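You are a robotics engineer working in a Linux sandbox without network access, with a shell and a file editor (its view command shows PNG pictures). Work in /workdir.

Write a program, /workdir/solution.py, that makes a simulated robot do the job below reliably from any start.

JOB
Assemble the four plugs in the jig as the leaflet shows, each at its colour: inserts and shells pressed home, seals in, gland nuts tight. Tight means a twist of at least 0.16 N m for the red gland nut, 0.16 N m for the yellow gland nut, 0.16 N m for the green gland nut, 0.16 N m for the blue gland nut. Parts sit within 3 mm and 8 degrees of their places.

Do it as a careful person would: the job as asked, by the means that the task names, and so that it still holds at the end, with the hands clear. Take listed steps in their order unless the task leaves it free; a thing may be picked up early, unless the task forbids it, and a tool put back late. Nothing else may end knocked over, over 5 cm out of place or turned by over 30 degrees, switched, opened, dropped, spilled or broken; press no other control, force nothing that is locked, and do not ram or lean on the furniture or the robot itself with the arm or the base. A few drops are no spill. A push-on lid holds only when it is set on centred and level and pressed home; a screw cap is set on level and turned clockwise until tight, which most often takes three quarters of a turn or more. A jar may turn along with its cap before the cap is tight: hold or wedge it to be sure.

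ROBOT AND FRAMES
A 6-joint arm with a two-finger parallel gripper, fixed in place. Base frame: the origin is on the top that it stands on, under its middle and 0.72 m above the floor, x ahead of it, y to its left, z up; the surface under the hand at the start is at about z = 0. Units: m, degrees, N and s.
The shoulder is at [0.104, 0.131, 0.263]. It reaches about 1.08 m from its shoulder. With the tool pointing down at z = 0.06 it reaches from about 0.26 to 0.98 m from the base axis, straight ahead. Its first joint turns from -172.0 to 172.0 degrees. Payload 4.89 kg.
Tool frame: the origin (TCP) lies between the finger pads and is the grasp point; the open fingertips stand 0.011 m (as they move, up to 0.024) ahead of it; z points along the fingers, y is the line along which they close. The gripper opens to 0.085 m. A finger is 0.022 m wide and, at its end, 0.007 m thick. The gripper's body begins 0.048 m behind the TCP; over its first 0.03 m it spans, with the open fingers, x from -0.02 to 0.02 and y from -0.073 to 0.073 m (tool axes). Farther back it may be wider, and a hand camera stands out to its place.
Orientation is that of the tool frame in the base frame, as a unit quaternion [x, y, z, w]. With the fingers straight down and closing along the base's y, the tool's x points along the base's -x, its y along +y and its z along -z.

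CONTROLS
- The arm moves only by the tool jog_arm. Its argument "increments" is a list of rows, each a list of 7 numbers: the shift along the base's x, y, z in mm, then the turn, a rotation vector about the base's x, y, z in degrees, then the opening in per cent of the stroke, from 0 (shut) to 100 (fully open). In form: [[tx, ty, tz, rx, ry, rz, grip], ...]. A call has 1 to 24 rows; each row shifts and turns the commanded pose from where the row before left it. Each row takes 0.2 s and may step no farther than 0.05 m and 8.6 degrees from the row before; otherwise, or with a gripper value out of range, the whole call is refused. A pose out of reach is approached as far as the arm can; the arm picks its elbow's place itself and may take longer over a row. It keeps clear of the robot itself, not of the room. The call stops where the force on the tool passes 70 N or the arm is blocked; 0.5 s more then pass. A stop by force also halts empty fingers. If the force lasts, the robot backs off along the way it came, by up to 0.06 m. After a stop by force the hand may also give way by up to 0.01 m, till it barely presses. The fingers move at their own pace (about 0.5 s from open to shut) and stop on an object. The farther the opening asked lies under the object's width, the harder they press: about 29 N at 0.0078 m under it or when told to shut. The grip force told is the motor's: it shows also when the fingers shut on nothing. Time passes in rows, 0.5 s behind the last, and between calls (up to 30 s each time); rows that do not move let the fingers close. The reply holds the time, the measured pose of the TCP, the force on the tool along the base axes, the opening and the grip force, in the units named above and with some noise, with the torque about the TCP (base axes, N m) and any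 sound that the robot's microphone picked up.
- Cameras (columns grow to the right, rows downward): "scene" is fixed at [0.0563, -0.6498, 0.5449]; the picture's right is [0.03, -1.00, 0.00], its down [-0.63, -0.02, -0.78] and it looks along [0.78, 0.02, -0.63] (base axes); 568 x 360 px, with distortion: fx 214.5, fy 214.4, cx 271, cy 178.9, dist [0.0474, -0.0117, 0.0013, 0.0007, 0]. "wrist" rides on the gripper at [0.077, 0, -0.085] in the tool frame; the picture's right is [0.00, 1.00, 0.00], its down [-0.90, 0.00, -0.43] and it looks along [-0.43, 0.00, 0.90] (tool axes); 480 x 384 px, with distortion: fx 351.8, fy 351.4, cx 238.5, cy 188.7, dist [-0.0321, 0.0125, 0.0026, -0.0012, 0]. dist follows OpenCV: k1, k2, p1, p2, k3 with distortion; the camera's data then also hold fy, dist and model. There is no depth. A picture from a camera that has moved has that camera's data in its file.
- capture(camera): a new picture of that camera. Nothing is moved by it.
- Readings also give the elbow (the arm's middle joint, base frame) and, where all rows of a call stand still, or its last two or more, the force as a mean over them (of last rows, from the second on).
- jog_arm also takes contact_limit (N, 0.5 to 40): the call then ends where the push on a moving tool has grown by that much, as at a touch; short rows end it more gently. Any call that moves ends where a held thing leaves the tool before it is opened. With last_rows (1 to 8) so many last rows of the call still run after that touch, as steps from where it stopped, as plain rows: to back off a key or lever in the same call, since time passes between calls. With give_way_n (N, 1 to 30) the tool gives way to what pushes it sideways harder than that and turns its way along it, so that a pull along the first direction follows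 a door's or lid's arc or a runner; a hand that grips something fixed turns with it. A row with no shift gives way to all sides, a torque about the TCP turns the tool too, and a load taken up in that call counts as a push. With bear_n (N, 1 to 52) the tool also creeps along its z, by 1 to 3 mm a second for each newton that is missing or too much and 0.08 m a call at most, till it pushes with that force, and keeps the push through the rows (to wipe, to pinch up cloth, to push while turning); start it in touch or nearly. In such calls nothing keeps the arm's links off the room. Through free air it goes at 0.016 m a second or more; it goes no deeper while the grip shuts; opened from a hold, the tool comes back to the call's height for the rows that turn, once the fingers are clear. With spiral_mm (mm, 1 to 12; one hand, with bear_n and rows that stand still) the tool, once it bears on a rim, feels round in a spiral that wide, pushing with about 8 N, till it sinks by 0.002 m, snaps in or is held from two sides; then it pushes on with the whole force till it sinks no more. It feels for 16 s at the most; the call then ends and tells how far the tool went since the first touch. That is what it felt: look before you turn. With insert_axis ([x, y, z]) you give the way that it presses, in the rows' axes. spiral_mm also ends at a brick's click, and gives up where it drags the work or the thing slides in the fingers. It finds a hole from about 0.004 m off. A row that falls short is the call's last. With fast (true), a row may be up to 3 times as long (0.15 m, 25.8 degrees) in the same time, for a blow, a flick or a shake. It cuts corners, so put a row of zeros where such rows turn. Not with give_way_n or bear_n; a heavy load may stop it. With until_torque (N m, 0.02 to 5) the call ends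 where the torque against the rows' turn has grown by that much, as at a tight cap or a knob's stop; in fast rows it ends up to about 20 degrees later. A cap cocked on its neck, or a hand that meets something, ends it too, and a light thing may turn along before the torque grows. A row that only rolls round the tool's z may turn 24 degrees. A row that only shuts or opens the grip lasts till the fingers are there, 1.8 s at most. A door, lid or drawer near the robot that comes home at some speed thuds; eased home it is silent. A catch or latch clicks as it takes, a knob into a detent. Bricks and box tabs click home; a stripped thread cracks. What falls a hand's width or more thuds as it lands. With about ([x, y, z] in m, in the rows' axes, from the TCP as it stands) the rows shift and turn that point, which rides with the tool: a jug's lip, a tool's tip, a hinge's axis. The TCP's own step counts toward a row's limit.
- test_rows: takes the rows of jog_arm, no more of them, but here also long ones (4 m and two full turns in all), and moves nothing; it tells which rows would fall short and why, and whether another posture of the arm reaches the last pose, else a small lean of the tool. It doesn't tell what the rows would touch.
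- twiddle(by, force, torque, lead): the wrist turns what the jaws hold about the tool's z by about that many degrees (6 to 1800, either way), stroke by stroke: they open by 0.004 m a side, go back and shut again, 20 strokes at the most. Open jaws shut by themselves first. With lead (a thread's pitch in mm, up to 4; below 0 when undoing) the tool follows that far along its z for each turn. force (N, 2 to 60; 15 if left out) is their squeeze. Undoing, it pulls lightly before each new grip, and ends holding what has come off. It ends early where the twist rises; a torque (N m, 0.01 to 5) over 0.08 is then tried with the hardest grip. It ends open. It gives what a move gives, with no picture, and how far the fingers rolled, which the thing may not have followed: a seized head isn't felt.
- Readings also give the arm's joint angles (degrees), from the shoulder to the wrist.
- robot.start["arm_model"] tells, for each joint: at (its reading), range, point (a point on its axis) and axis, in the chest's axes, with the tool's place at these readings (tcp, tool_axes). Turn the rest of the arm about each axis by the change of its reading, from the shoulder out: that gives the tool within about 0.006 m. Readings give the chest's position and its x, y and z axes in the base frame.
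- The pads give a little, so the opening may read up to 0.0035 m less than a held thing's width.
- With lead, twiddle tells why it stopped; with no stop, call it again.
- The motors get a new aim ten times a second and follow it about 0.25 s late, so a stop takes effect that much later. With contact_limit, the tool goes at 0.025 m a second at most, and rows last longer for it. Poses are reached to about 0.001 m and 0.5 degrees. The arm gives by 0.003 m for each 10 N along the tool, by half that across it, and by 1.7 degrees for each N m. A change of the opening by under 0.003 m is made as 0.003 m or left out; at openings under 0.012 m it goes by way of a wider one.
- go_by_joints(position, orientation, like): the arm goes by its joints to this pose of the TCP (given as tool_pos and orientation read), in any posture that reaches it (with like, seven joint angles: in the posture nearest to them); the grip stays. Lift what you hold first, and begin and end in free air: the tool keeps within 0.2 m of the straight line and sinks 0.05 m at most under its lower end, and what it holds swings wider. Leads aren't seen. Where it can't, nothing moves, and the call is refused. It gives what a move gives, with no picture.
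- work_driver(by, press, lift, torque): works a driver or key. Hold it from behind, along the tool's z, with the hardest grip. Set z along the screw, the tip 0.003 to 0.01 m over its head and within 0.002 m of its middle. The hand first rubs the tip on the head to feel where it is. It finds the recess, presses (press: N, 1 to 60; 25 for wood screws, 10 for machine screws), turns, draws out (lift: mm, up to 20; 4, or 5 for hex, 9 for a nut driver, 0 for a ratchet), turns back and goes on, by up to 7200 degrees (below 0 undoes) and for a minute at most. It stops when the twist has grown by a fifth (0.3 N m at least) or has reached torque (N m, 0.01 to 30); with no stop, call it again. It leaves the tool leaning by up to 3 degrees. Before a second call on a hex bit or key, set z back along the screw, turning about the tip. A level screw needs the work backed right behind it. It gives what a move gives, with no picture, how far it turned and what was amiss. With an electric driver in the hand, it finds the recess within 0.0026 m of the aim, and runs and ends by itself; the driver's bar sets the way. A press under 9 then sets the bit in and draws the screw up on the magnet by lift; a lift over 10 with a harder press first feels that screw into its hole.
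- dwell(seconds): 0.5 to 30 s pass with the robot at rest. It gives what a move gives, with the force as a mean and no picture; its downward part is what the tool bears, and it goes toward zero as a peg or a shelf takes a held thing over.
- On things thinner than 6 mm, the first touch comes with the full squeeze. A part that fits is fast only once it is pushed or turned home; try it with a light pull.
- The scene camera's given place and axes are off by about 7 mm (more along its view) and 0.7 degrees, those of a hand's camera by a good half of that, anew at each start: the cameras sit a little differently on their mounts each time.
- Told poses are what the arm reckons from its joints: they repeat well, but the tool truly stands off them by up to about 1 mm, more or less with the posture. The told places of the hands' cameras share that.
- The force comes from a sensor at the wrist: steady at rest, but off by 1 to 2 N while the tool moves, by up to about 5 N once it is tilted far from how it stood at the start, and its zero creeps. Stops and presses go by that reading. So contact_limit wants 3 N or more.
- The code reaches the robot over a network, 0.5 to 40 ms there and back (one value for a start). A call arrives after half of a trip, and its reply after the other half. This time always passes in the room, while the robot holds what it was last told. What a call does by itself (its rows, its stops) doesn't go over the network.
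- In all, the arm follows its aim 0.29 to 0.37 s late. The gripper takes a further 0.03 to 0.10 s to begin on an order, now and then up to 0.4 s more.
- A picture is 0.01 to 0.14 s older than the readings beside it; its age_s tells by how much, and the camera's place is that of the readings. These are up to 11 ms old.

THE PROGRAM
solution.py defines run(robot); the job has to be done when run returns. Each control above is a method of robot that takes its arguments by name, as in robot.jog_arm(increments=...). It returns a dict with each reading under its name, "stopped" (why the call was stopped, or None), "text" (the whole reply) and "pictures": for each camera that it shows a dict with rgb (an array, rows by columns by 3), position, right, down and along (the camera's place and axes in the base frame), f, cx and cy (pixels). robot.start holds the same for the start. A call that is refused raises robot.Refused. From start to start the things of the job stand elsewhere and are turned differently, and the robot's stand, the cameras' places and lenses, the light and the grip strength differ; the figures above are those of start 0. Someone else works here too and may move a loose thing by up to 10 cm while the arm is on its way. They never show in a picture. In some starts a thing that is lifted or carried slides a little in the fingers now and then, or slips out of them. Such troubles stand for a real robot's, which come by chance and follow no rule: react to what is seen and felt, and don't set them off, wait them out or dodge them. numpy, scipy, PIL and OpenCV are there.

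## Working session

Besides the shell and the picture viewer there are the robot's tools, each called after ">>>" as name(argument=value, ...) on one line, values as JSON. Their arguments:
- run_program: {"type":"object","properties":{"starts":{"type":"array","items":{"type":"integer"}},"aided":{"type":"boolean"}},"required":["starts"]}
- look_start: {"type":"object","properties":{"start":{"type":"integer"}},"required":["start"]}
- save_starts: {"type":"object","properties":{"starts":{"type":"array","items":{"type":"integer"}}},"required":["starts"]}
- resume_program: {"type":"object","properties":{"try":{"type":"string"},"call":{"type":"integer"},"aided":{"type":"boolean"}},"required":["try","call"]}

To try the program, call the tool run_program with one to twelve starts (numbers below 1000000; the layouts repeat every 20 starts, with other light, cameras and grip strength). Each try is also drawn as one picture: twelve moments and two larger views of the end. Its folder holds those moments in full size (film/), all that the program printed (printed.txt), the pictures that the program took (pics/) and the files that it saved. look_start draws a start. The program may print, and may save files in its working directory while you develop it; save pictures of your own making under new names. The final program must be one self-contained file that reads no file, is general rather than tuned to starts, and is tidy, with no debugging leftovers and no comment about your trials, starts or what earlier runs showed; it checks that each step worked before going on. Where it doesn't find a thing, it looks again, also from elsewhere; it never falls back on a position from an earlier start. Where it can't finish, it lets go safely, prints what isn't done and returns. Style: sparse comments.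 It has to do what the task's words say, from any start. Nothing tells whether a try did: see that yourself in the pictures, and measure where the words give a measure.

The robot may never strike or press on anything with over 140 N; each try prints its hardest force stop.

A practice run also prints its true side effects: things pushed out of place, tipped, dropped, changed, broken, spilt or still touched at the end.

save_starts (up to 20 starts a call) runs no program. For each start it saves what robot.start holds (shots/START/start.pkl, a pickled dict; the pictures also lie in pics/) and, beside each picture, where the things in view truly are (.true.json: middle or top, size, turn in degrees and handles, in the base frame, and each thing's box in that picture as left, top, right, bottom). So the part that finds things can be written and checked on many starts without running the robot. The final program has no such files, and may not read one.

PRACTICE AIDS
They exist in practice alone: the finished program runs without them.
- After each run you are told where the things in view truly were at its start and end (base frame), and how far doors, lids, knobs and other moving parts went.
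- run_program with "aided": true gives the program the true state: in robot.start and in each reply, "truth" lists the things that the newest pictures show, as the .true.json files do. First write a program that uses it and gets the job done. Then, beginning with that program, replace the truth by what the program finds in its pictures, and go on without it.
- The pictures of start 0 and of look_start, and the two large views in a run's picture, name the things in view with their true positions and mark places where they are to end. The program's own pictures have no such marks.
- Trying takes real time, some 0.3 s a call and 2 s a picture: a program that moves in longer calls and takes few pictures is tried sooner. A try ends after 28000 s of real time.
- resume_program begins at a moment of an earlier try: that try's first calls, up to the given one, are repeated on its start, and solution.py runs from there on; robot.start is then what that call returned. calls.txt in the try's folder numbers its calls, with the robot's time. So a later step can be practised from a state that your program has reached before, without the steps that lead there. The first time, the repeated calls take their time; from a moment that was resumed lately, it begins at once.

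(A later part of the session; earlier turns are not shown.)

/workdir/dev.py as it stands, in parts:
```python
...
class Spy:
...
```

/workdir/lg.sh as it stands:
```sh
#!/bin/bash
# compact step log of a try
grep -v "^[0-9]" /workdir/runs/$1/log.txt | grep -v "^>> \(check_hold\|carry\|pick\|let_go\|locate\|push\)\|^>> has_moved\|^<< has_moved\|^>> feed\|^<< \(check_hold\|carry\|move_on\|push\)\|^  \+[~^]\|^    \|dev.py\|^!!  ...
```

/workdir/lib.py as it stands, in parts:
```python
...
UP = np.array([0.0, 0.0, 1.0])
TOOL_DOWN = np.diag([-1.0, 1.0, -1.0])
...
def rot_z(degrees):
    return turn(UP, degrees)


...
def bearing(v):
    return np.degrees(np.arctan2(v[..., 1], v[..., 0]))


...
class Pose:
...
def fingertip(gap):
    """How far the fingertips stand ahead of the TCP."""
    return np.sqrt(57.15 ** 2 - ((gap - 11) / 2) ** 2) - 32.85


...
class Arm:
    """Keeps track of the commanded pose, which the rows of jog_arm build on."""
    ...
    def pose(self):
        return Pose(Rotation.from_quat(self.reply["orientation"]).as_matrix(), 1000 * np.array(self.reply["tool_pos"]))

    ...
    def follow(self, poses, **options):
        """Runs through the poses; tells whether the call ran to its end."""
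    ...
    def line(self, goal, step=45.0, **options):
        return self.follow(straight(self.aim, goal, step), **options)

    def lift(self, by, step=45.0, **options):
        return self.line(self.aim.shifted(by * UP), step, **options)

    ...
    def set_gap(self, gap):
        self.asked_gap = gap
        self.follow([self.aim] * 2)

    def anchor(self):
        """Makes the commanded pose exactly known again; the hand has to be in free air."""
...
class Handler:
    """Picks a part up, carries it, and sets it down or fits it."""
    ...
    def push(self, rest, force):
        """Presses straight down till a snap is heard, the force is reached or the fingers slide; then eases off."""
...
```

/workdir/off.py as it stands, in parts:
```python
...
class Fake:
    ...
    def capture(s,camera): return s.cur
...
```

```bash
cd /workdir; awk '$1>=575 && $1<=760 || /^(>>|<<) (press|tighten|run_down|wring)/' runs/020_start17/log.txt | sed -n '/^575/,/^760/p' | sed 's/stops so far.*hardest at 70 N//; s/{.contact_limit.: \([0-9]*\)}/c\1/; s/{.until_torque.: 0.1}/ut/; s/t=[0-9]* jog //; s/stopped in row.*/STOP/' | awk '/^[0-9]/{ $0=$0; print; next}{print}' | sed 's/\[ *\([0-9.]*\) *\(-[0-9.]*\) *\([0-9.]*\) *\]/\1 \2 \3/; s/T \[[^,]*,[^,]*,/T/' | cut -c1-110 | head -150
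```

```text
575 3  579.4 -210.5 132.2 F [-0.2, -0.1, -0.3] T -0.03] gap 39.2 0.1 j6 83.9 
>> tighten call 575
577 24  579.4 -210.1 145.1 F [0.4, -0.6, -0.5] T -0.02] gap 39.2 0.1 j6 -107.0 
578 9  578.8 -210.7 129.9 F [-0.2, -0.3, -1.0] T 0.0] gap 39.2 0.1 j6 -165.1 
579 3 c5 579.2 -210.7 102.1 F [-0.1, 0.0, -0.3] T 0.0] gap 39.2 0.0 j6 -165.1 
>> run_down call 579
580 1 c5 579.2 -210.7 102.1 F [-0.3, 0.0, -0.4] T -0.02] gap 39.2 0.0 j6 -165.1 
581 1 c5 578.5 -211.4 102.2 F [-0.2, 0.1, -1.1] T -0.01] gap 39.2 0.0 j6 -165.2 
582 2  578.7 -211.4 102.7 F [-0.6, 0.0, 1.5] T -0.01] gap 28.0 18.1 j6 -165.2 heard: pop
583 1  578.8 -211.6 102.6 F [-1.5, 0.7, 6.3] T -0.01] gap 28.0 17.9 j6 -165.2 
584 1  578.7 -211.6 102.5 F [-1.0, 0.4, 10.4] T -0.01] gap 28.0 17.8 j6 -165.2 
585 1  579. -211.8 102.1 F [-0.3, 0.0, 10.7] T 0.0] gap 28.0 17.9 j6 -165.2 
586 1  579.1 -211.6 101.4 F [-0.8, 0.6, 11.9] T -0.01] gap 28.0 18.2 j6 -165.2 
587 2  578.6 -211.3 101.5 F [-0.1, -0.2, 1.8] T 0.0] gap 28.0 18.6 j6 -165.2 
588 6 ut 579. -211.4 101.4 F [-0.8, 0.7, 4.7] T 0.01] gap 28.0 17.4 j6 -55.3 
589 1  578.9 -211.3 101.3 F [0.0, 0.2, 9.1] T -0.01] gap 28.0 17.3 j6 -55.1 
590 1  579.2 -211.4 101.1 F [-0.2, 0.4, 11.6] T 0.0] gap 28.0 17.8 j6 -55.1 
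591 2  578.9 -211.3 101.3 F [0.1, 0.1, 2.3] T 0.0] gap 28.0 17.2 j6 -55.1 
592 6 ut 578.9 -211.8 101.3 F [-0.9, 0.4, 5.1] T 0.02] gap 28.0 17.3 j6 54.9 
593 1  578.7 -211.7 101.1 F [-0.2, -0.1, 8.8] T -0.02] gap 28.0 17.7 j6 55.0 
594 1  579.1 -211.9 100.9 F [-0.2, -0.1, 11.6] T -0.01] gap 27.6 17.7 j6 55.0 
595 2  578.6 -211.6 101.1 F [1.0, -0.8, 2.6] T -0.02] gap 27.6 17.4 j6 55.0 
596 6 ut 578.9 -211.6 101.1 F [-0.4, 0.1, 4.8] T 0.0] gap 27.6 17.8 j6 164.7 
<< run_down False
597 3  578.8 -211.5 101.9 F [-0.1, -0.5, -0.6] T -0.02] gap 27.6 18.0 j6 164.8 
598 2  578.8 -211.5 101.9 F [-0.4, -0.4, -0.5] T 0.0] gap 38.0 0.2 j6 164.8 
599 3  578.5 -211.4 129.6 F [-0.3, -0.8, -1.0] T -0.02] gap 38.0 0.0 j6 164.8 
<< tighten 0.00
>> press red gland nut 32 call 599
601 2  579.2 -210.6 136.6 F [0.5, -0.2, -1.6] T -0.02] gap 0.0 29.5 j6 158.8 
602 2  579.2 -210.7 136.5 F [0.3, -0.4, -1.5] T -0.01] gap 0.0 29.9 j6 158.9 
603 10 c4 579.3 -210.6 118.3 F [-1.5, -0.4, 0.3] T 0.0] gap 0.0 28.3 j6 158.9 STOP
604 1  579.5 -210.7 118.1 F [-1.4, -0.1, 4.2] T -0.01] gap 0.0 27.8 j6 158.9 
605 1  579.1 -210.9 117.9 F [-0.6, 0.5, 8.8] T 0.01] gap 0.0 27.9 j6 158.8 
606 1  579.1 -210.9 117.7 F [-1.5, 0.3, 13.4] T 0.01] gap 0.0 27.7 j6 158.8 
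607 1  578.5 -210.2 116.3 F [-2.3, 1.4, 16.3] T 0.0] gap 0.0 27.9 j6 158.8 
608 1  578.4 -210.3 116.2 F [-1.5, 3.6, 21.5] T -0.01] gap 0.0 27.3 j6 158.8 
609 1  578.3 -210.1 116.1 F [-1.8, 1.4, 25.8] T 0.01] gap 0.0 28.0 j6 158.8 
610 1  578.4 -210.1 116. F [-2.8, 1.7, 30.7] T -0.01] gap 0.0 28.1 j6 158.9 
611 2  579. -210.6 116.6 F [-2.3, 1.4, 6.6] T -0.01] gap 0.0 27.8 j6 158.9 
612 2  578.9 -210.4 136.2 F [-0.3, 0.0, -0.8] T -0.03] gap 0.0 29.4 j6 158.9 
<< press 5.68
>> tighten call 612
614 24  579.1 -210.4 141. F [-0.2, -0.2, -1.0] T -0.02] gap 38.0 0.1 j6 -40.3 
615 17  579.2 -210.8 128.5 F [-0.2, 0.5, -0.3] T -0.01] gap 38.0 0.1 j6 -164.8 
616 t=706 go_ 0  578.5 -211.3 129.4 F [-0.3, 0.2, -1.2] T -0.02] gap 38.0 0.0 j6 -164.9 
617 3 c5 578.8 -211.4 101.4 F [0.0, 0.3, -0.5] T 0.0] gap 38.0 0.0 j6 -164.8 
>> run_down call 617
618 2  578.8 -211.3 101.5 F [0.0, 0.2, -0.4] T 0.0] gap 27.6 18.2 j6 -165.3 
619 1  578.9 -211.2 101.4 F [-0.9, 1.3, 4.3] T -0.01] gap 27.6 18.0 j6 -165.3 
620 1  579. -211.3 101.3 F [-3.1, 2.4, 11.8] T -0.01] gap 27.6 18.7 j6 -165.2 
621 2  579. -211.3 101.4 F [-0.8, 0.4, 1.9] T -0.02] gap 27.6 18.4 j6 -165.3 
622 6 ut 579.1 -211.7 100.9 F [0.1, -0.4, 2.0] T 0.02] gap 27.6 18.3 j6 -54.9 
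623 1  579.2 -211.7 100.9 F [-1.0, 0.4, 7.0] T 0.02] gap 27.6 18.4 j6 -54.8 
624 1  578.9 -211.4 100.8 F [0.1, -0.4, 11.0] T 0.0] gap 27.6 18.0 j6 -54.7 
625 1  579.2 -211.6 100. F [-2.3, 1.3, 12.4] T -0.04] gap 27.6 18.4 j6 -54.7 
626 2  578.8 -211.3 99.9 F [0.7, -0.5, -1.0] T 0.0] gap 27.6 18.0 j6 -54.9 
627 6 ut 578.9 -211.4 99.2 F [-0.2, 0.4, 2.2] T 0.01] gap 27.6 17.8 j6 54.9 
628 1  578.9 -211.4 99.2 F [-1.8, 1.3, 8.1] T 0.02] gap 27.6 18.4 j6 55.0 
629 1  578.8 -211.3 99.1 F [-0.1, 1.1, 11.9] T 0.03] gap 27.6 18.5 j6 55.1 
630 2  578.9 -211.3 99.1 F [-0.1, 0.5, 2.9] T 0.01] gap 27.6 17.8 j6 55.2 
631 6 ut 579.1 -211.8 98.8 F [-0.4, 0.7, 2.3] T 0.02] gap 27.6 17.4 j6 164.9 
<< run_down False
632 3  578.7 -211.6 100.5 F [-0.2, -0.5, -1.2] T -0.01] gap 27.6 18.4 j6 164.7 
633 2  578.7 -211.6 100.5 F [0.0, -0.5, -1.2] T -0.01] gap 38.0 0.0 j6 164.7 
634 3  578.7 -211.8 128.3 F [-0.9, -0.4, -0.8] T -0.03] gap 38.0 0.1 j6 164.7 
<< tighten 0.00
>> press red gland nut 32 call 634
636 2  578.7 -211.4 136.6 F [-0.3, 0.1, -0.7] T -0.02] gap 0.0 29.4 j6 158.8 
637 2  578.7 -211.4 136.5 F [-0.2, 0.2, -1.0] T -0.02] gap 0.0 30.3 j6 158.8 
638 10 c4 578.9 -211.4 116.7 F [-0.2, -0.2, 0.2] T 0.01] gap 0.0 27.9 j6 158.8 STOP
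639 1  579. -211.5 116.6 F [-0.7, 0.2, 3.6] T 0.0] gap 0.0 27.9 j6 158.8 
640 1  579.3 -211.8 116.4 F [-1.6, 0.8, 8.8] T 0.0] gap 0.0 27.8 j6 158.8 
641 1  579.3 -211.8 116.2 F [-1.0, 0.8, 12.9] T 0.0] gap 0.0 27.5 j6 158.8 
642 1  578.9 -211.7 115.2 F [-0.5, 0.6, 0.7] T 0.0] gap 0.0 27.9 j6 158.8  / STOP
643 1  579. -211.7 115.1 F [-1.1, 0.7, 4.2] T -0.01] gap 0.0 28.3 j6 158.8 
644 1  579. -211.8 115. F [-2.7, 1.6, 9.0] T -0.02] gap 0.0 28.1 j6 158.8 
645 1  578.9 -211.7 114.9 F [-1.4, 0.8, 13.3] T -0.03] gap 0.0 27.9 j6 158.8 
646 1  578.9 -211.7 114.8 F [-2.0, 1.4, 18.1] T -0.01] gap 0.0 27.8 j6 158.8 
647 1  578.8 -211.7 114.7 F [-1.8, 1.6, 25.0] T -0.02] gap 0.0 27.8 j6 158.8 
648 1  578.8 -211.7 114.7 F [-2.4, 1.9, 29.8] T -0.01] gap 0.0 27.6 j6 158.8 
649 1  578.7 -211.6 114.7 F [-0.9, 0.8, 31.9] T -0.01] gap 0.0 27.7 j6 158.9 
650 2  578.9 -211.8 115.1 F [-1.1, 0.8, 5.1] T 0.0] gap 0.0 28.0 j6 158.8 
651 2  578.7 -211.4 136.5 F [0.3, 0.1, -1.0] T -0.01] gap 0.0 29.8 j6 158.8 
<< press 4.18
>> tighten call 651
653 24  579.1 -211.4 141.2 F [0.2, -0.4, -1.0] T -0.01] gap 38.0 0.1 j6 -40.5 
654 17  578.8 -211.5 126.7 F [0.0, -0.2, -0.6] T 0.0] gap 38.0 0.0 j6 -164.7 
655 t=756 go_ 0  578.7 -211.3 127.6 F [-0.1, -0.7, -0.6] T 0.0] gap 38.0 0.0 j6 -165.2 
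656 3 c5 578.8 -211.2 99.9 F [0.3, 0.5, -0.8] T 0.0] gap 38.0 0.0 j6 -165.2 
>> run_down call 656
657 2  578.7 -211.2 100.1 F [0.0, 0.0, -0.6] T 0.01] gap 27.6 17.7 j6 -165.2 
658 1  578.7 -211.2 100.1 F [-1.3, 1.1, 4.4] T 0.01] gap 27.6 18.4 j6 -165.2 
659 1  578.8 -211.2 100. F [-3.2, 2.3, 11.7] T -0.03] gap 27.6 18.1 j6 -165.2 
660 2  578.8 -211.3 100. F [-0.2, 0.3, 0.0] T 0.0] gap 27.6 18.0 j6 -165.2 
661 6 ut 579.1 -211.5 99.6 F [-0.9, 0.0, 2.1] T 0.02] gap 27.6 18.5 j6 -55.1 
662 1  579. -211.5 99.5 F [0.6, -0.6, 6.4] T 0.03] gap 27.6 17.9 j6 -54.9 
663 1  579.1 -211.6 99.4 F [-2.7, 1.5, 11.4] T -0.03] gap 27.6 17.4 j6 -54.8 
664 2  578.9 -211.4 99.4 F [-0.4, 0.0, 2.3] T -0.02] gap 27.6 17.9 j6 -54.9 
665 6 ut 578.7 -211.2 98.9 F [-0.7, -0.5, 1.9] T 0.01] gap 27.6 18.0 j6 54.9 
666 1  578.8 -211.2 98.9 F [-1.6, 0.3, 7.1] T 0.01] gap 27.6 18.3 j6 55.1 
667 1  578.6 -211.2 98.8 F [0.6, 1.7, 10.9] T 0.0] gap 27.6 18.1 j6 55.0 
668 1  578.9 -211.7 98.1 F [-0.3, -0.1, 12.1] T -0.04] gap 27.6 18.1 j6 55.2 
669 2  579. -211.8 98.1 F [-0.4, -0.2, 2.5] T -0.03] gap 27.6 18.5 j6 55.1 
670 6 ut 579.3 -211.1 97.4 F [-0.4, 0.3, 2.0] T 0.01] gap 27.6 18.0 j6 164.8 
<< run_down False
671 3  579. -211. 99. F [-0.2, -1.0, -0.6] T -0.01] gap 27.6 17.9 j6 164.9 
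672 2  579. -211. 98.9 F [-0.5, -1.1, -1.0] T -0.01] gap 38.0 0.1 j6 164.9 
673 3  579. -211. 127. F [-0.9, 0.4, -1.2] T -0.03] gap 38.0 0.0 j6 164.9 
<< tighten 0.00
>> press red gland nut 32 call 673
675 2  578.9 -210.9 136.5 F [-0.6, -0.3, -0.9] T -0.01] gap 0.0 30.6 j6 158.9 
676 2  578.9 -210.9 136.4 F [-0.8, 0.1, -0.9] T -0.01] gap 0.0 30.4 j6 158.9 
677 10 c4 578.8 -211.2 115.4 F [-0.4, -0.4, 1.1] T -0.01] gap 0.0 27.8 j6 158.8  / STOP
678 1  579. -211.3 115.2 F [-0.9, -0.3, 4.7] T -0.01] gap 0.0 27.9 j6 158.8 
679 1  579.2 -211.5 115. F [-0.9, -0.1, 9.4] T -0.01] gap 0.0 27.8 j6 158.8 
680 1  579.5 -211.8 114.7 F [-1.4, 0.1, 13.5] T -0.02] gap 0.0 27.5 j6 158.8 
681 1  579.3 -211.3 113.6 F [-3.7, 1.9, 17.0] T 0.0] gap 0.0 28.2 j6 158.8 
682 1  579.1 -211.2 113.3 F [-2.6, 1.1, 21.6] T -0.01] gap 0.0 28.0 j6 158.8 
683 1  579.1 -211.2 113.3 F [-3.8, 1.6, 26.1] T -0.01] gap 0.0 27.6 j6 158.9 
684 1  579.1 -211.1 113.2 F [-2.9, 1.1, 33.1] T -0.01] gap 0.0 27.9 j6 158.9 
685 2  579.2 -211.2 113.7 F [-0.7, -0.5, 5.4] T -0.02] gap 0.0 28.0 j6 158.8 
686 2  578.9 -211.1 135.9 F [-0.8, -0.7, -0.5] T -0.02] gap 0.0 30.5 j6 158.8 
<< press 2.78
>> tighten call 686
688 24  578.6 -211.7 140.9 F [-1.1, -0.4, -1.7] T -0.01] gap 38.0 0.0 j6 -40.5 
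689 17  578.8 -211.4 125.2 F [-0.3, -0.4, -0.6] T 0.01] gap 38.0 0.1 j6 -164.9 
690 t=802 go_ 0  578.9 -211.4 126.2 F [-0.6, -0.1, -0.6] T -0.01] gap 38.0 0.0 j6 -164.9 
691 3 c5 578.7 -211.3 98.4 F [-0.5, -0.5, -0.4] T 0.0] gap 38.0 0.1 j6 -164.9 
>> run_down call 691
692 2  578.9 -211.4 99.6 F [-1.0, -0.8, 3.4] T 0.0] gap 27.6 18.4 j6 -164.9 
693 1  579.1 -211.5 99.5 F [-1.8, -0.3, 7.1] T -0.01] gap 27.6 18.7 j6 -164.9 
694 1  579. -211.6 99.3 F [-1.6, -0.6, 10.9] T 0.0] gap 27.6 18.3 j6 -164.9 
695 1  579.3 -212.1 98.8 F [-1.2, -0.8, 12.1] T -0.01] gap 27.6 18.7 j6 -164.9 
696 2  579.2 -212. 99. F [-0.3, -1.1, 4.7] T -0.01] gap 27.6 18.2 j6 -164.9 
697 1  578.7 -211.6 99.1 F [0.5, -2.0, -0.5] T 0.0] gap 27.6 18.3 j6 -164.9 
698 6 ut 578.8 -211.6 99. F [-0.4, -0.3, 2.1] T 0.02] gap 27.6 18.7 j6 -54.9 
699 1  578.9 -211.6 98.9 F [-1.2, 0.0, 7.1] T 0.02] gap 27.6 18.7 j6 -54.7 
700 1  579.1 -211.6 98.5 F [-1.1, 0.3, 10.9] T -0.02] gap 27.6 18.1 j6 -54.7 
701 1  579. -211.3 97.8 F [-0.9, -0.1, 11.9] T -0.03] gap 27.2 18.3 j6 -54.7 
702 2  579.1 -211.3 97.8 F [-0.4, -0.5, 2.7] T 0.0] gap 27.2 17.5 j6 -54.7 
703 6 ut 578.8 -211.5 97.8 F [-1.4, -0.3, 4.9] T 0.02] gap 27.2 17.8 j6 55.0 
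704 1  578.9 -211.5 97.7 F [-1.7, 0.2, 7.4] T 0.0] gap 27.2 17.2 j6 55.1 
705 1  578.9 -211.5 97.6 F [-1.5, 0.3, 13.9] T 0.0] gap 27.2 17.6 j6 55.1 
706 2  579. -211.5 97.8 F [-0.9, -0.4, 3.1] T 0.0] gap 27.2 17.6 j6 55.1 
707 6 ut 579.1 -211.5 97.8 F [-0.9, 0.0, 4.9] T 0.0] gap 27.2 17.4 j6 165.0 
<< run_down False
708 3  578.9 -211.7 98.6 F [-0.4, -0.5, -0.6] T -0.02] gap 27.2 17.5 j6 164.9 
709 2  578.9 -211.6 98.5 F [-0.3, -0.5, -0.3] T -0.02] gap 38.4 0.1 j6 164.9 
710 3  579.1 -211.7 126.5 F [-0.7, -0.1, -0.6] T -0.02] gap 38.4 0.0 j6 164.9 
```

```bash
cd /workdir; cat > solution.py <<'E'
import sys; sys.path.insert(0,'/workdir')
from lib import *
from dev import *
def run(robot):
    spy=Spy(robot)
    st=dict(robot.start); st['pictures']=spy.capture(camera='wrist')['pictures']; spy.start=st
    arm=Arm(spy); arm.asked_gap=23
    h=Handler.__new__(Handler); h.arm=arm
    def truth(tag):
        r=spy.capture(camera='wrist'); ts=[t for t in r['truth'] if np.hypot(t['centre'][0]-0.579,t['centre'][1]+0.211)<0.01]
        cv2.imwrite(f'e_{spy.n:03d}.jpg',r['pictures']['wrist']['rgb'][:,:,::-1])
        print(tag,' '.join(f"{t['name'][-5:]}:{1000*t['centre'][2]:.0f}/{t['yaw']:.0f}/{t['tilt']}" for t in ts),'z',round(arm.pose.p[2],1),arm.load,'popped',arm.popped,'snaps',arm.snaps)
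    R0=rot_z(bearing(arm.pose.R[:,1])-90)@TOOL_DOWN; xy=np.array([579.,-211.2,0]); rest=np.array([-0.3,0,-0.4,0])
    arm.popped=1
    truth('popped')
    arm.set_gap(38); arm.lift(36,10); arm.aim=Pose(R0,xy+140*UP); arm.anchor(); truth('let go')
    def press(force):
        arm.set_gap(0); arm.lift(-40,3,contact_limit=4); truth(' touch'); h.push(rest,force); truth(' pushed'); arm.line(Pose(arm.aim.R,xy+140*UP),15); truth(' off')
    press(32)
    z=101.
    for k in range(4):
        arm.set_gap(38); arm.follow([Pose(R0@rot_z(a),xy+140*UP) for a in np.linspace(arm.roll+165,0,18)]); arm.aim_known=False; arm.anchor()
        arm.line(Pose(R0,xy+z*UP),10); arm.set_gap(23.5); truth('gripped')
        s=arm.aim
        for j in range(2):
            arm.follow([Pose(s.R@rot_z(a),s.p-2*a/360*UP) for a in np.linspace(20,160,8)+160*j],until_torque=0.1); truth(' turned')
            if arm.reply['stopped']: break
        z=arm.pose.p[2]-0.3
        arm.set_gap(38); arm.line(Pose(arm.aim.R,xy+140*UP),10); truth(' open')
        if k%2: press(32)
E
```

```text
(no output)
```

>>> resume_program(try="020_start17", call=582, aided=true)

```text
start 17: the program ran to its end; ended at 772 s after 101 calls; force stops 1, the hardest at 70 N; side effects: none; picture: runs/025_start17/film.png
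truly, at the start (base frame, m): cord seal middle [0.875, -0.393, 0.009], turned 150.0 degrees; cord seal middle [0.933, -0.371, 0.009], turned -12.0 degrees; cord seal middle [0.959, -0.487, 0.009], turned 51.0 degrees; red pin insert middle [0.376, -0.095, 0.027], turned -13.0 degrees; red plug shell middle [0.694, -0.568, 0.022], turned -137.0 degrees; red gland nut middle [0.672, 0.049, 0.011], turned -137.0 degrees; yellow pin insert middle [0.361, -0.16, 0.027], turned -13.0 degrees; yellow plug shell middle [0.896, -0.474, 0.022], turned -76.0 degrees; yellow gland nut middle [0.616, -0.066, 0.011], turned -142.0 degrees; green pin insert middle [0.44, -0.11, 0.027], turned -13.0 degrees; green plug shell middle [0.815, -0.426, 0.022], turned 70.0 degrees; green gland nut middle [0.546, -0.065, 0.011], turned -149.0 degrees; blue pin insert middle [0.426, -0.174, 0.027], turned -13.0 degrees; blue plug shell middle [0.836, -0.346, 0.022], turned -61.0 degrees; blue gland nut middle [0.58, 0.113, 0.011], turned 107.0 degrees; slotted block middle [0.401, -0.135, 0.012], turned -13.0 degrees
truly, at the end (base frame, m): cord seal middle [0.631, -0.264, 0.076], turned 105.0 degrees; cord seal middle [0.579, -0.211, 0.075], turned -146.0 degrees; cord seal middle [0.684, -0.316, 0.076], turned -54.0 degrees; cord seal middle [0.736, -0.368, 0.076], turned 172.0 degrees; red pin insert middle [0.579, -0.211, 0.029], turned 135.0 degrees; red plug shell middle [0.579, -0.211, 0.052], turned -27.0 degrees; red gland nut middle [0.579, -0.211, 0.079], turned -7.0 degrees; yellow pin insert middle [0.631, -0.264, 0.029], turned -45.0 degrees; yellow plug shell middle [0.631, -0.264, 0.053], turned -76.0 degrees; yellow gland nut middle [0.616, -0.066, 0.011], turned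 -142.0 degrees; green plug shell middle [0.684, -0.316, 0.053], turned 85.0 degrees; green gland nut middle [0.546, -0.065, 0.011], turned -149.0 degrees; blue plug shell middle [0.736, -0.368, 0.053], turned -76.0 degrees; blue gland nut middle [0.58, 0.113, 0.011], turned 107.0 degrees; slotted block middle [0.401, -0.135, 0.012], turned -13.0 degrees; plug leaflet middle [0.913, -0.113, 0.133], turned -41.0 degrees
 d nut:82/-166/0 z 140.2 [-0.4 -0.2 -1.2 -0. ] popped 1 snaps 0
gripped  seal:75/109/0 nsert:29/135/0 shell:52/-136/0 d nut:83/-166/0 z 101.0 [ 0.3 -0.2 -0.8  0. ] popped 1 snaps 0
 turned  seal:75/-40/0 nsert:29/135/0 shell:52/74/0 d nut:82/34/0 z 100.9 [-0.9  0.   1.8  0. ] popped 1 snaps 0
 turned  seal:75/-72/0 nsert:29/135/0 shell:52/42/0 d nut:82/-126/0 z 100.2 [0.1 0.1 2.5 0. ] popped 1 snaps 0
 open  seal:75/-72/0 nsert:29/135/0 shell:52/42/0 d nut:82/-126/0 z 140.1 [-0.3 -0.5 -1.8 -0. ] popped 1 snaps 0
gripped  seal:75/-73/0 nsert:29/135/0 shell:52/42/0 d nut:82/-126/0 z 99.8 [-0.1 -0.2 -0.7  0. ] popped 1 snaps 0
 turned  seal:75/148/0 nsert:29/135/0 shell:52/-97/0 d nut:82/74/0 z 99.6 [-0.3  0.1  2.   0. ] popped 1 snaps 0
 turned  seal:75/113/0 nsert:29/135/0 shell:52/-131/0 d nut:81/-86/0 z 99.0 [-0.6 -0.1  2.3  0. ] popped 1 snaps 0
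 open  seal:75/113/0 nsert:29/135/0 shell:52/-131/0 d nut:81/-86/0 z 140.6 [ 0.1 -0.4 -1.1 -0. ] popped 1 snaps 0
 touch nsert:29/135/0 shell:52/-131/0 d nut:81/-86/0 z 115.4 [-0.5  0.4  0.7  0. ] popped 1 snaps 0
 pushed nsert:29/135/0 shell:52/-131/0 d nut:81/-86/0 z 115.2 [-1.6  0.9  5.8  0. ] popped 1 snaps 0
 off  seal:75/113/0 nsert:29/135/0 shell:52/-131/0 d nut:81/-86/0 z 139.6 [-0.5 -0.4 -0.7 -0. ] popped 1 snaps 0
gripped  seal:75/110/0 nsert:29/135/0 shell:52/-132/0 d nut:81/-86/0 z 98.6 [-0.2  0.2 -0.7  0. ] popped 1 snaps 0
 turned  seal:75/-40/0 nsert:29/135/0 shell:52/78/0 d nut:81/114/0 z 98.5 [ 0.2 -0.9  2.4  0. ] popped 1 snaps 0
 turned  seal:75/-61/0 nsert:29/135/0 shell:52/57/0 d nut:80/-47/0 z 97.7 [-0.1 -0.4  2.7  0. ] popped 1 snaps 0
 open  seal:75/-61/0 nsert:29/135/0 shell:52/57/0 d nut:80/-47/0 z 140.2 [ 0.1 -0.5 -0.5 -0. ] popped 1 snaps 0
gripped  seal:75/-62/0 nsert:29/135/0 shell:52/57/0 d nut:80/-47/0 z 97.9 [-0.8 -0.9  2.4  0. ] popped 1 snaps 0
 turned  seal:75/-123/0 nsert:29/135/0 shell:52/-4/0 d nut:79/154/0 z 97.5 [-0.1 -0.9  2.4  0. ] popped 1 snaps 0
 turned  seal:75/-146/0 nsert:29/135/0 shell:52/-27/0 d nut:79/-7/0 z 96.6 [-0.7  0.   2.5  0. ] popped 1 snaps 0
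 open  seal:75/-146/0 nsert:29/135/0 shell:52/-27/0 d nut:79/-7/0 z 140.1 [ 0.1 -0.1 -0.5 -0. ] popped 1 snaps 0
 touch nsert:29/135/0 shell:52/-27/0 d nut:79/-7/0 z 113.2 [0.  0.3 0.4 0. ] popped 1 snaps 0
 pushed nsert:29/135/0 shell:52/-27/0 d nut:79/-7/0 z 113.3 [-1.8  0.7  5.5 -0. ] popped 0 snaps 1
 off  seal:75/-146/0 nsert:29/135/0 shell:52/-27/0 d nut:79/-7/0 z 139.6 [-0.1 -0.1 -0.5 -0. ] popped 0 snaps 1
```

```bash
cd /workdir; head -6 runs/025_start17/printed.txt; grep -B4 -A2 "passed its" runs/025_start17/log.txt | cut -c1-150; grep -B3 -A2 "heard" runs/025_start17/log.txt | cut -c1-150; cat > solution.py <<'E'
import sys; sys.path.insert(0,'/workdir')
from lib import *
from dev import *
def run(robot):
    spy=Spy(robot)
    st=dict(robot.start); st['pictures']=spy.capture(camera='wrist')['pictures']; spy.start=st
    arm=Arm(spy); arm.asked_gap=23
    h=Handler.__new__(Handler); h.arm=arm
    def truth(tag):
        r=spy.capture(camera='wrist'); ts=[t for t in r['truth'] if np.hypot(t['centre'][0]-0.579,t['centre'][1]+0.211)<0.01]
        print(tag,' '.join(f"{t['name'][-5:]}:{1000*t['centre'][2]:.0f}/{t['yaw']:.0f}/{t['tilt']}" for t in ts),'z',round(arm.pose.p[2],1),arm.load,'popped',arm.popped,'snaps',arm.snaps)
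    R0=rot_z(bearing(arm.pose.R[:,1])-90)@TOOL_DOWN; xy=np.array([579.,-211.2,0]); rest=np.array([-0.3,0,-0.4,0])
    arm.popped=1
    arm.set_gap(38); arm.lift(36,10); arm.aim=Pose(R0,xy+140*UP); arm.anchor(); truth('let go')
    arm.set_gap(48); arm.line(Pose(R0,xy+(52.5-2-6+fingertip(37.4))*UP),10,contact_limit=5); rest=arm.load
    arm.set_gap(28); truth('gripped')
    h.push(rest,26); truth('pushed')
    if arm.popped:
        arm.lift(2.5,1); truth('lifted'); h.push(rest,26); truth('pushed')
    arm.set_gap(48); arm.lift(60,10); truth('off')
E
```

```text
popped  seal:76/111/0 nsert:29/135/0 shell:53/-137/0 d nut:84/-166/0 z 102.7 [-0.6  0.   1.5 -0. ] popped 1 snaps 0
let go  seal:76/111/0 nsert:29/135/0 shell:53/-137/0 d nut:84/-166/0 z 139.7 [-0.7 -0.1 -1.3 -0. ] popped 1 snaps 0
 touch nsert:29/135/0 shell:53/-137/0 d nut:84/-166/0 z 118.2 [ 0.1 -0.2  1.1  0. ] popped 1 snaps 0
 pushed nsert:29/135/0 shell:52/-136/0 d nut:82/-166/0 z 116.7 [-1.9  1.   8.  -0. ] popped 1 snaps 0
 off  seal:75/110/0 nsert:29/135/0 shell:52/-136/0 d nut:82/-166/0 z 140.2 [-0.4 -0.2 -1.2 -0. ] popped 1 snaps 0
gripped  seal:75/109/0 nsert:29/135/0 shell:52/-136/0 d nut:83/-166/0 z 101.0 [ 0.3 -0.2 -0.8  0. ] popped 1 snaps 0
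9 capture 
10 t=670 jog 1  [ 579.  -211.2  118. ] F [-0.3, 0.2, 4.4] T [0.05, 0.06, 0.0] gap 0.0 28.2 j6 -165.2 
11 t=671 jog 1  [ 579.4 -211.5  117.9] F [-1.1, 0.6, 9.5] T [0.09, 0.08, 0.0] gap 0.0 28.2 j6 -165.2 
12 t=672 jog 1  [ 579.3 -211.4  117.7] F [-0.7, 0.4, 14.3] T [0.12, 0.11, 0.01] gap 0.0 27.8 j6 -165.2 
13 t=673 jog 1  [ 579.1 -211.1  116.9] F [-0.5, -0.3, 0.7] T [0.05, -0.07, -0.01] gap 0.0 27.9 j6 -165.2 stops so far: 1, the hardest at 70 N / stoppe
14 t=674 jog 1  [ 579.1 -211.2  116.8] F [-1.0, 0.3, 4.4] T [0.06, 0.01, -0.01] gap 0.0 28.2 j6 -165.2 stops so far: 1, the hardest at 70 N
15 t=675 jog 1  [ 579.2 -211.2  116.7] F [-2.4, 1.1, 9.2] T [0.1, 0.03, -0.01] gap 0.0 28.5 j6 -165.2 stops so far: 1, the hardest at 70 N
94 t=767 jog 1  [ 579.  -211.   113.1] F [-1.1, 1.2, 4.5] T [-0.05, 0.01, -0.01] gap 0.0 28.2 j6 154.7 stops so far: 1, the hardest at 70 N
95 t=768 jog 1  [ 579. -211.  113.] F [-2.5, 1.9, 9.6] T [-0.02, 0.04, -0.01] gap 0.0 28.1 j6 154.7 stops so far: 1, the hardest at 70 N
96 t=769 jog 1  [ 578.9 -211.   112.9] F [-1.4, 1.3, 13.9] T [-0.05, 0.02, -0.01] gap 0.0 28.0 j6 154.7 stops so far: 1, the hardest at 70 N
97 t=770 jog 1  [ 578.6 -211.   113. ] F [-3.8, 1.8, 19.3] T [0.04, 0.03, -0.02] gap 0.0 27.7 j6 154.8 heard: snap / stops so far: 1, the hardest at 7
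98 t=771 jog 2  [ 578.7 -211.   113.3] F [-1.8, 0.7, 5.5] T [0.04, -0.04, -0.01] gap 0.0 28.3 j6 154.7 stops so far: 1, the hardest at 70 N
99 capture 
```

>>> resume_program(try="020_start17", call=582, aided=true)

```text
start 17: the program ran to its end; ended at 680 s after 18 calls; force stops 0; side effects: none; picture: runs/026_start17/film.png
truly, at the start (base frame, m): cord seal middle [0.875, -0.393, 0.009], turned 150.0 degrees; cord seal middle [0.933, -0.371, 0.009], turned -12.0 degrees; cord seal middle [0.959, -0.487, 0.009], turned 51.0 degrees; red pin insert middle [0.376, -0.095, 0.027], turned -13.0 degrees; red plug shell middle [0.694, -0.568, 0.022], turned -137.0 degrees; red gland nut middle [0.672, 0.049, 0.011], turned -137.0 degrees; yellow pin insert middle [0.361, -0.16, 0.027], turned -13.0 degrees; yellow plug shell middle [0.896, -0.474, 0.022], turned -76.0 degrees; yellow gland nut middle [0.616, -0.066, 0.011], turned -142.0 degrees; green pin insert middle [0.44, -0.11, 0.027], turned -13.0 degrees; green plug shell middle [0.815, -0.426, 0.022], turned 70.0 degrees; green gland nut middle [0.546, -0.065, 0.011], turned -149.0 degrees; blue pin insert middle [0.426, -0.174, 0.027], turned -13.0 degrees; blue plug shell middle [0.836, -0.346, 0.022], turned -61.0 degrees; blue gland nut middle [0.58, 0.113, 0.011], turned 107.0 degrees; slotted block middle [0.401, -0.135, 0.012], turned -13.0 degrees
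truly, at the end (base frame, m): cord seal middle [0.631, -0.264, 0.076], turned 105.0 degrees; cord seal middle [0.579, -0.212, 0.075], turned 111.0 degrees; cord seal middle [0.684, -0.316, 0.076], turned -54.0 degrees; cord seal middle [0.736, -0.368, 0.076], turned 172.0 degrees; red pin insert middle [0.579, -0.211, 0.029], turned 135.0 degrees; red plug shell middle [0.579, -0.211, 0.052], turned -137.0 degrees; red gland nut middle [0.579, -0.211, 0.083], turned -166.0 degrees; yellow pin insert middle [0.631, -0.264, 0.029], turned -45.0 degrees; yellow plug shell middle [0.631, -0.264, 0.053], turned -76.0 degrees; yellow gland nut middle [0.616, -0.066, 0.011], turned -142.0 degrees; green plug shell middle [0.684, -0.316, 0.053], turned 85.0 degrees; green gland nut middle [0.546, -0.065, 0.011], turned -149.0 degrees; blue plug shell middle [0.736, -0.368, 0.053], turned -76.0 degrees; blue gland nut middle [0.58, 0.113, 0.011], turned 107.0 degrees; slotted block middle [0.401, -0.135, 0.012], turned -13.0 degrees; plug leaflet middle [0.913, -0.113, 0.133], turned -41.0 degrees
let go  seal:76/111/0 nsert:29/135/0 shell:53/-137/0 d nut:84/-166/0 z 140.1 [-0.3 -0.2 -0.9 -0. ] popped 1 snaps 0
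gripped nsert:29/135/0 shell:53/-137/0 d nut:84/-166/0 z 67.3 [-0.7  0.5  0.3  0. ] popped 1 snaps 0
pushed nsert:29/135/0 shell:52/-136/0 d nut:83/-166/0 z 66.2 [-1.7  0.9  2.2 -0. ] popped 0 snaps 1
off  seal:75/111/0 nsert:29/135/0 shell:52/-137/0 d nut:83/-166/0 z 125.3 [-0.7 -0.2 -1.  -0. ] popped 0 snaps 1
```

```bash
cd /workdir
./lg.sh 020_start16 150 | sed -n '/left the tool/,$p' | grep -v "^>> recover\|^!! install\|^PRINT\|^>> move_on\|^>> reach\|^== hover" | head -64; ls runs/020_*/state*
```

```text
!! carry the arm was stopped on its way: stopped in row 6: the held thing left the tool; the commanded pose is now the measured one
>> install seal blue call 544
>> take call 544
== located seal <570.1 -349.6 10.4 tilt 0.2 x@-0> err [0.1 0.4 1.4] true tilt 0
<< reach <570.1 -349.6 36.2 tilt 179.8 x@-105>
== in hand [ 0.5 -0.1 25.3] lean 0.3 [0.6..] err [0.5 0.5 0.4] true tilt 1
== in hand [ 0.5 -0.1 25.5] lean 0.3 [0.57..] err [0.7 0.2 1. ] true tilt 1
>> fit <736.0 -368.1 76.2 tilt 0.0 x@30> call 587
<< feed True
>> press seal 12 call 600
<< press 0.02
>> install gland nut red call 610
== located red gland nut <717.8 106.2 11.4 tilt 1.5 x@0> err [-0.2  1.2  0.4] true tilt 0
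<< reach <716.0 108.1 28.9 tilt 171.4 x@135>
== in hand [-0.5  0.1 17.5] lean -9.9 [0.83] err [-0.3  0.3  0.3] true tilt 0
!! carry found no place for the red gland nut
== dumped 625
>> put_away call 626
>> install gland nut red call 631
== located red gland nut <719.1 106.9 11.3 tilt 1.0 x@0> err [0.1 0.9 0.3] true tilt 0
<< reach <717.2 109.0 28.7 tilt 170.9 x@135>
== in hand [-0.4  0.  17.2] lean -10.1 [0.82] err [0.4 0.9 0.5] true tilt 0
!! carry found no place for the red gland nut
== dumped 646
>> put_away call 647
>> install gland nut yellow call 652
== located yellow gland nut <594.0 -81.6 11.9 tilt 0.9 x@-0> err [-0.   0.4  0.9] true tilt 0
<< reach <594.2 -81.5 29.5 tilt 179.1 x@-105>
== in hand [ 0.5  0.1 17.6] lean -0.2 [0.9] err [0.2 0.4 0.9] true tilt 0
== in hand [ 0.4  0.2 17.8] lean -0.6 [0.85] err [-0.5  0.3  0.1] true tilt 1
>> fit <631.7 -263.1 83.7 tilt 0.0 x@15> call 671
<< feed True
>> fasten yellow gland nut call 681
>> tighten call 681
>> run_down call 685
<< run_down True
>> wring call 705
<< wring 0.42
<< tighten 0.42
>> press yellow gland nut 32 call 716
<< press 0.02
>> install gland nut green call 730
== located green gland nut <637.0 6.7 11.4 tilt 1.3 x@-0> err [-0.   0.7  0.4] true tilt 0
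<< reach <636.9 6.4 29.1 tilt 178.7 x@135>
== in hand [-0.8  0.1 19.1] lean -0.5 [0.68..] err [ 0.7 -0.4 -0.9] true tilt 0
== in hand [-0.7  0.1 19.1] lean -0.6 [0.62..] err [ 0.  -0.2 -0.6] true tilt 1
>> fit <683.8 -315.6 83.7 tilt 0.0 x@-45> call 749
<< feed True
>> fasten green gland nut call 760
>> tighten call 760
>> run_down call 764
<< run_down True
>> wring call 785
<< wring 0.33
<< tighten 0.33
>> press green gland nut 32 call 793
<< press 0.22
>> install gland nut blue call 808
== located blue gland nut <501.9 64.2 11.3 tilt 0.7 x@-0> err [-0.1  0.2  0.3] true tilt 0
<< reach <502.1 64.4 29.0 tilt 179.3 x@-90>
== in hand [-0.1  0.1 17.4] lean -0.2 [0.91] err [-0.4  0.3  0.2] true tilt 0
== in hand [-0.1  0.1 17.6] lean -0.5 [0.84] err [0.6 0.5 0.3] true tilt 1
>> fit <736.0 -368.1 83.7 tilt 0.0 x@-105> call 828
<< feed True
runs/020_start13/state_266.pkl
runs/020_start16/state_625.pkl
runs/020_start16/state_646.pkl
runs/020_start16/state_903.pkl
runs/020_start16/state_924.pkl
runs/020_start16/state_945.pkl
runs/020_start16/state_966.pkl
runs/020_start16/state_987.pkl
runs/020_start8/state_184.pkl
runs/020_start8/state_320.pkl
runs/020_start8/state_334.pkl
runs/020_start8/state_357.pkl
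```

```bash
cd /workdir; ./lg.sh 020_start16 150 | sed -n '/dumped 987/,$p' | grep -v "^>> recover\|^!! install\|^PRINT\|^>> move_on\|^>> reach\|^== hover" | head -24; awk '$1>=620 && $1<=632' runs/020_start16/log.txt | cut -c1-170; grep "== leaflet" runs/020_start16/log.txt; cat tmp/g2.py | head -30
```

```text
== dumped 987
>> put_away call 988
>> install gland nut red call 993
== located red gland nut <723.7 108.4 11.3 tilt 1.1 x@0> err [-0.3  0.4  0.3] true tilt 0
<< reach <718.0 108.3 28.0 tilt 161.1 x@180>
== in hand [-0.4  0.  17.1] lean -20.0 [0.88] err [-0.2  0.7  0.3] true tilt 0
== in hand [-0.5  0.  17.4] lean -19.8 [0.89] err [-0.2 -0.9 -0. ] true tilt 1
>> set_down <459.7 -316.9 12.6 tilt 0.0 x@-90> call 1012
== located red gland nut <460.5 -315.8 11.2 tilt 0.6 x@-0> err [0.5 0.2 0.2] true tilt 0
<< reach <460.3 -315.9 28.9 tilt 179.4 x@-15>
== in hand [-0.5  0.1 16.8] lean -0.4 [0.74..] err [0.3 0.2 0.5] true tilt 0
== in hand [-0.6  0.1 17. ] lean -0.6 [0.69..] err [-0.2  0.2  0.1] true tilt 0
>> fit <579.6 -210.6 83.7 tilt 0.0 x@15> call 1036
<< feed True
>> fasten red gland nut call 1046
>> tighten call 1046
>> run_down call 1051
<< run_down True
>> wring call 1071
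<< wring 0.34
<< tighten 0.34
>> press red gland nut 32 call 1082
<< press -0.28
real 1540.6348230838776 cpu 198.842258839
621 capture reach
622 t=687 jog 6 {'contact_limit': 6} [716.5 108.4  29. ] F [-0.7, -0.3, 0.7] T [0.06, -0.07, 0.04] gap 40.0 0.0 j6 44.9 
623 t=689 jog 2  [716.4 108.5  28.8] F [-0.7, -0.2, 0.5] T [0.04, -0.07, 0.03] gap 27.6 42.3 j6 44.9 
624 t=691 jog 5  [716.6 108.5  78.5] F [-0.5, 0.1, -0.2] T [-0.01, -0.06, -0.01] gap 27.6 42.0 j6 44.9 
625 capture check_hold
626 t=697 jog 2 {'contact_limit': 10} [716.5 108.8  93.6] F [-0.6, -0.1, 0.0] T [0.02, -0.07, 0.01] gap 27.6 42.2 j6 44.9 
627 t=703 jog 8 {'contact_limit': 4} [717.2 108.9  28.5] F [-0.7, 0.1, 1.2] T [-0.02, -0.12, 0.04] gap 27.6 42.2 j6 44.9 stopped in row 8: the force on the tool changed b
628 t=704 jog 2  [717.2 108.9  28.4] F [-1.2, -0.1, 0.7] T [0.03, -0.14, 0.04] gap 33.6 0.0 j6 44.9 
629 t=706 jog 4  [717.4 109.1  83.4] F [-0.5, -0.2, 0.3] T [0.05, -0.04, 0.01] gap 33.6 0.1 j6 44.9 
630 t=707 jog 2  [717.5 109.2  83.4] F [-0.6, 0.1, 0.1] T [0.0, -0.06, 0.01] gap 41.6 0.0 j6 44.9 
631 t=710 jog 6 {'contact_limit': 12} [717.3 109.  133.4] F [-0.4, 0.1, 0.3] T [-0.02, -0.05, 0.0] gap 41.6 0.1 j6 44.9 
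== leaflet [ 40. 215.   0.] 210.0
import sys; sys.path.insert(0,'/workdir')
from off import *
rng=np.random.default_rng(int(sys.argv[1]))
class A: pass
for d in DATA[int(sys.argv[1])::4]:
    meta,V=replay(d); b=Bench(Pose(*meta['jig'])); b.carve(V); b.find_furnishings(V[:15]); st=Stock(Pilot(None,b)); t0=time.time()
    T=[t for t in meta['T'].values() if t['name'].split()[-1] in SH]; src={}
    for p in st.parts:
        t=next((t for t in T if shape_of(t['name']) is p.shape and (p.shape is SEAL or t['name'].startswith(p.colour))),None)
        if t is None: continue
        T.remove(t); c=np.array(t['centre'])*1000; p.pose=Pose(rot_z(t['yaw']),c); src[p]=c
    b.carved=b.strange_things().clip(0,110); out=[]
    for k,p in enumerate(st.parts):
        if p.pose is None: continue
        station=b.jig@Pose(np.eye(3),[STATIONS[k%4],0,0]); p.pose=None; b.changed()
        for _ in range(50):
            tilt=rng.choice({INSERT:[48,106,142],SHELL:[90,90,180],SEAL:[90],NUT:[90,180]}[p.shape])
            R=rot_z(rng.uniform(0,360))@rot_y(tilt)@rot_z(90); c=src[p]+rng.uniform(0,1)*(station.p-src[p])+rng.normal(0,40,3); c[2]=-(p.shape.hull@R.T)[:,2].min()
            h=Pose(R,c).to_world(p.shape.hull); h[:,2]=h[:,2].clip(2)
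            if b.clearance(h).min()>0: break
        p.pose=Pose(R,c); b.changed(); pl=Planner(b,p,station); g=next(pl.picks(V[0].tool),None); tot=pl.totals().min()
        if g is None: out.append(f'{p.shape.name[:3]}{tilt}:NONE(clear {b.clearance(h,p).min():.0f})')
        else:
            tool,w,c=g; place,home=next(pl.puts(tool,tool.inverse()@p.pose,w)); t2=place@p.pose.inverse()@tool
            if p.shape is SEAL or tot>20: out.append(f"{p.shape.name[:3]}{tilt}:{tot:.0f} {slant(-tool.axis):.0f}>{slant(-t2.axis):.0f} {'home' if home else round(slant(place.axis))}/{place.p[2]:.0f}")
        p.pose=station@Pose(np.eye(3),HOME_HEIGHT[p.shape]*UP); p.station=1
    print(d[-7:],f'{time.time()-t0:.0f}s','; '.join(out),flush=True)
```

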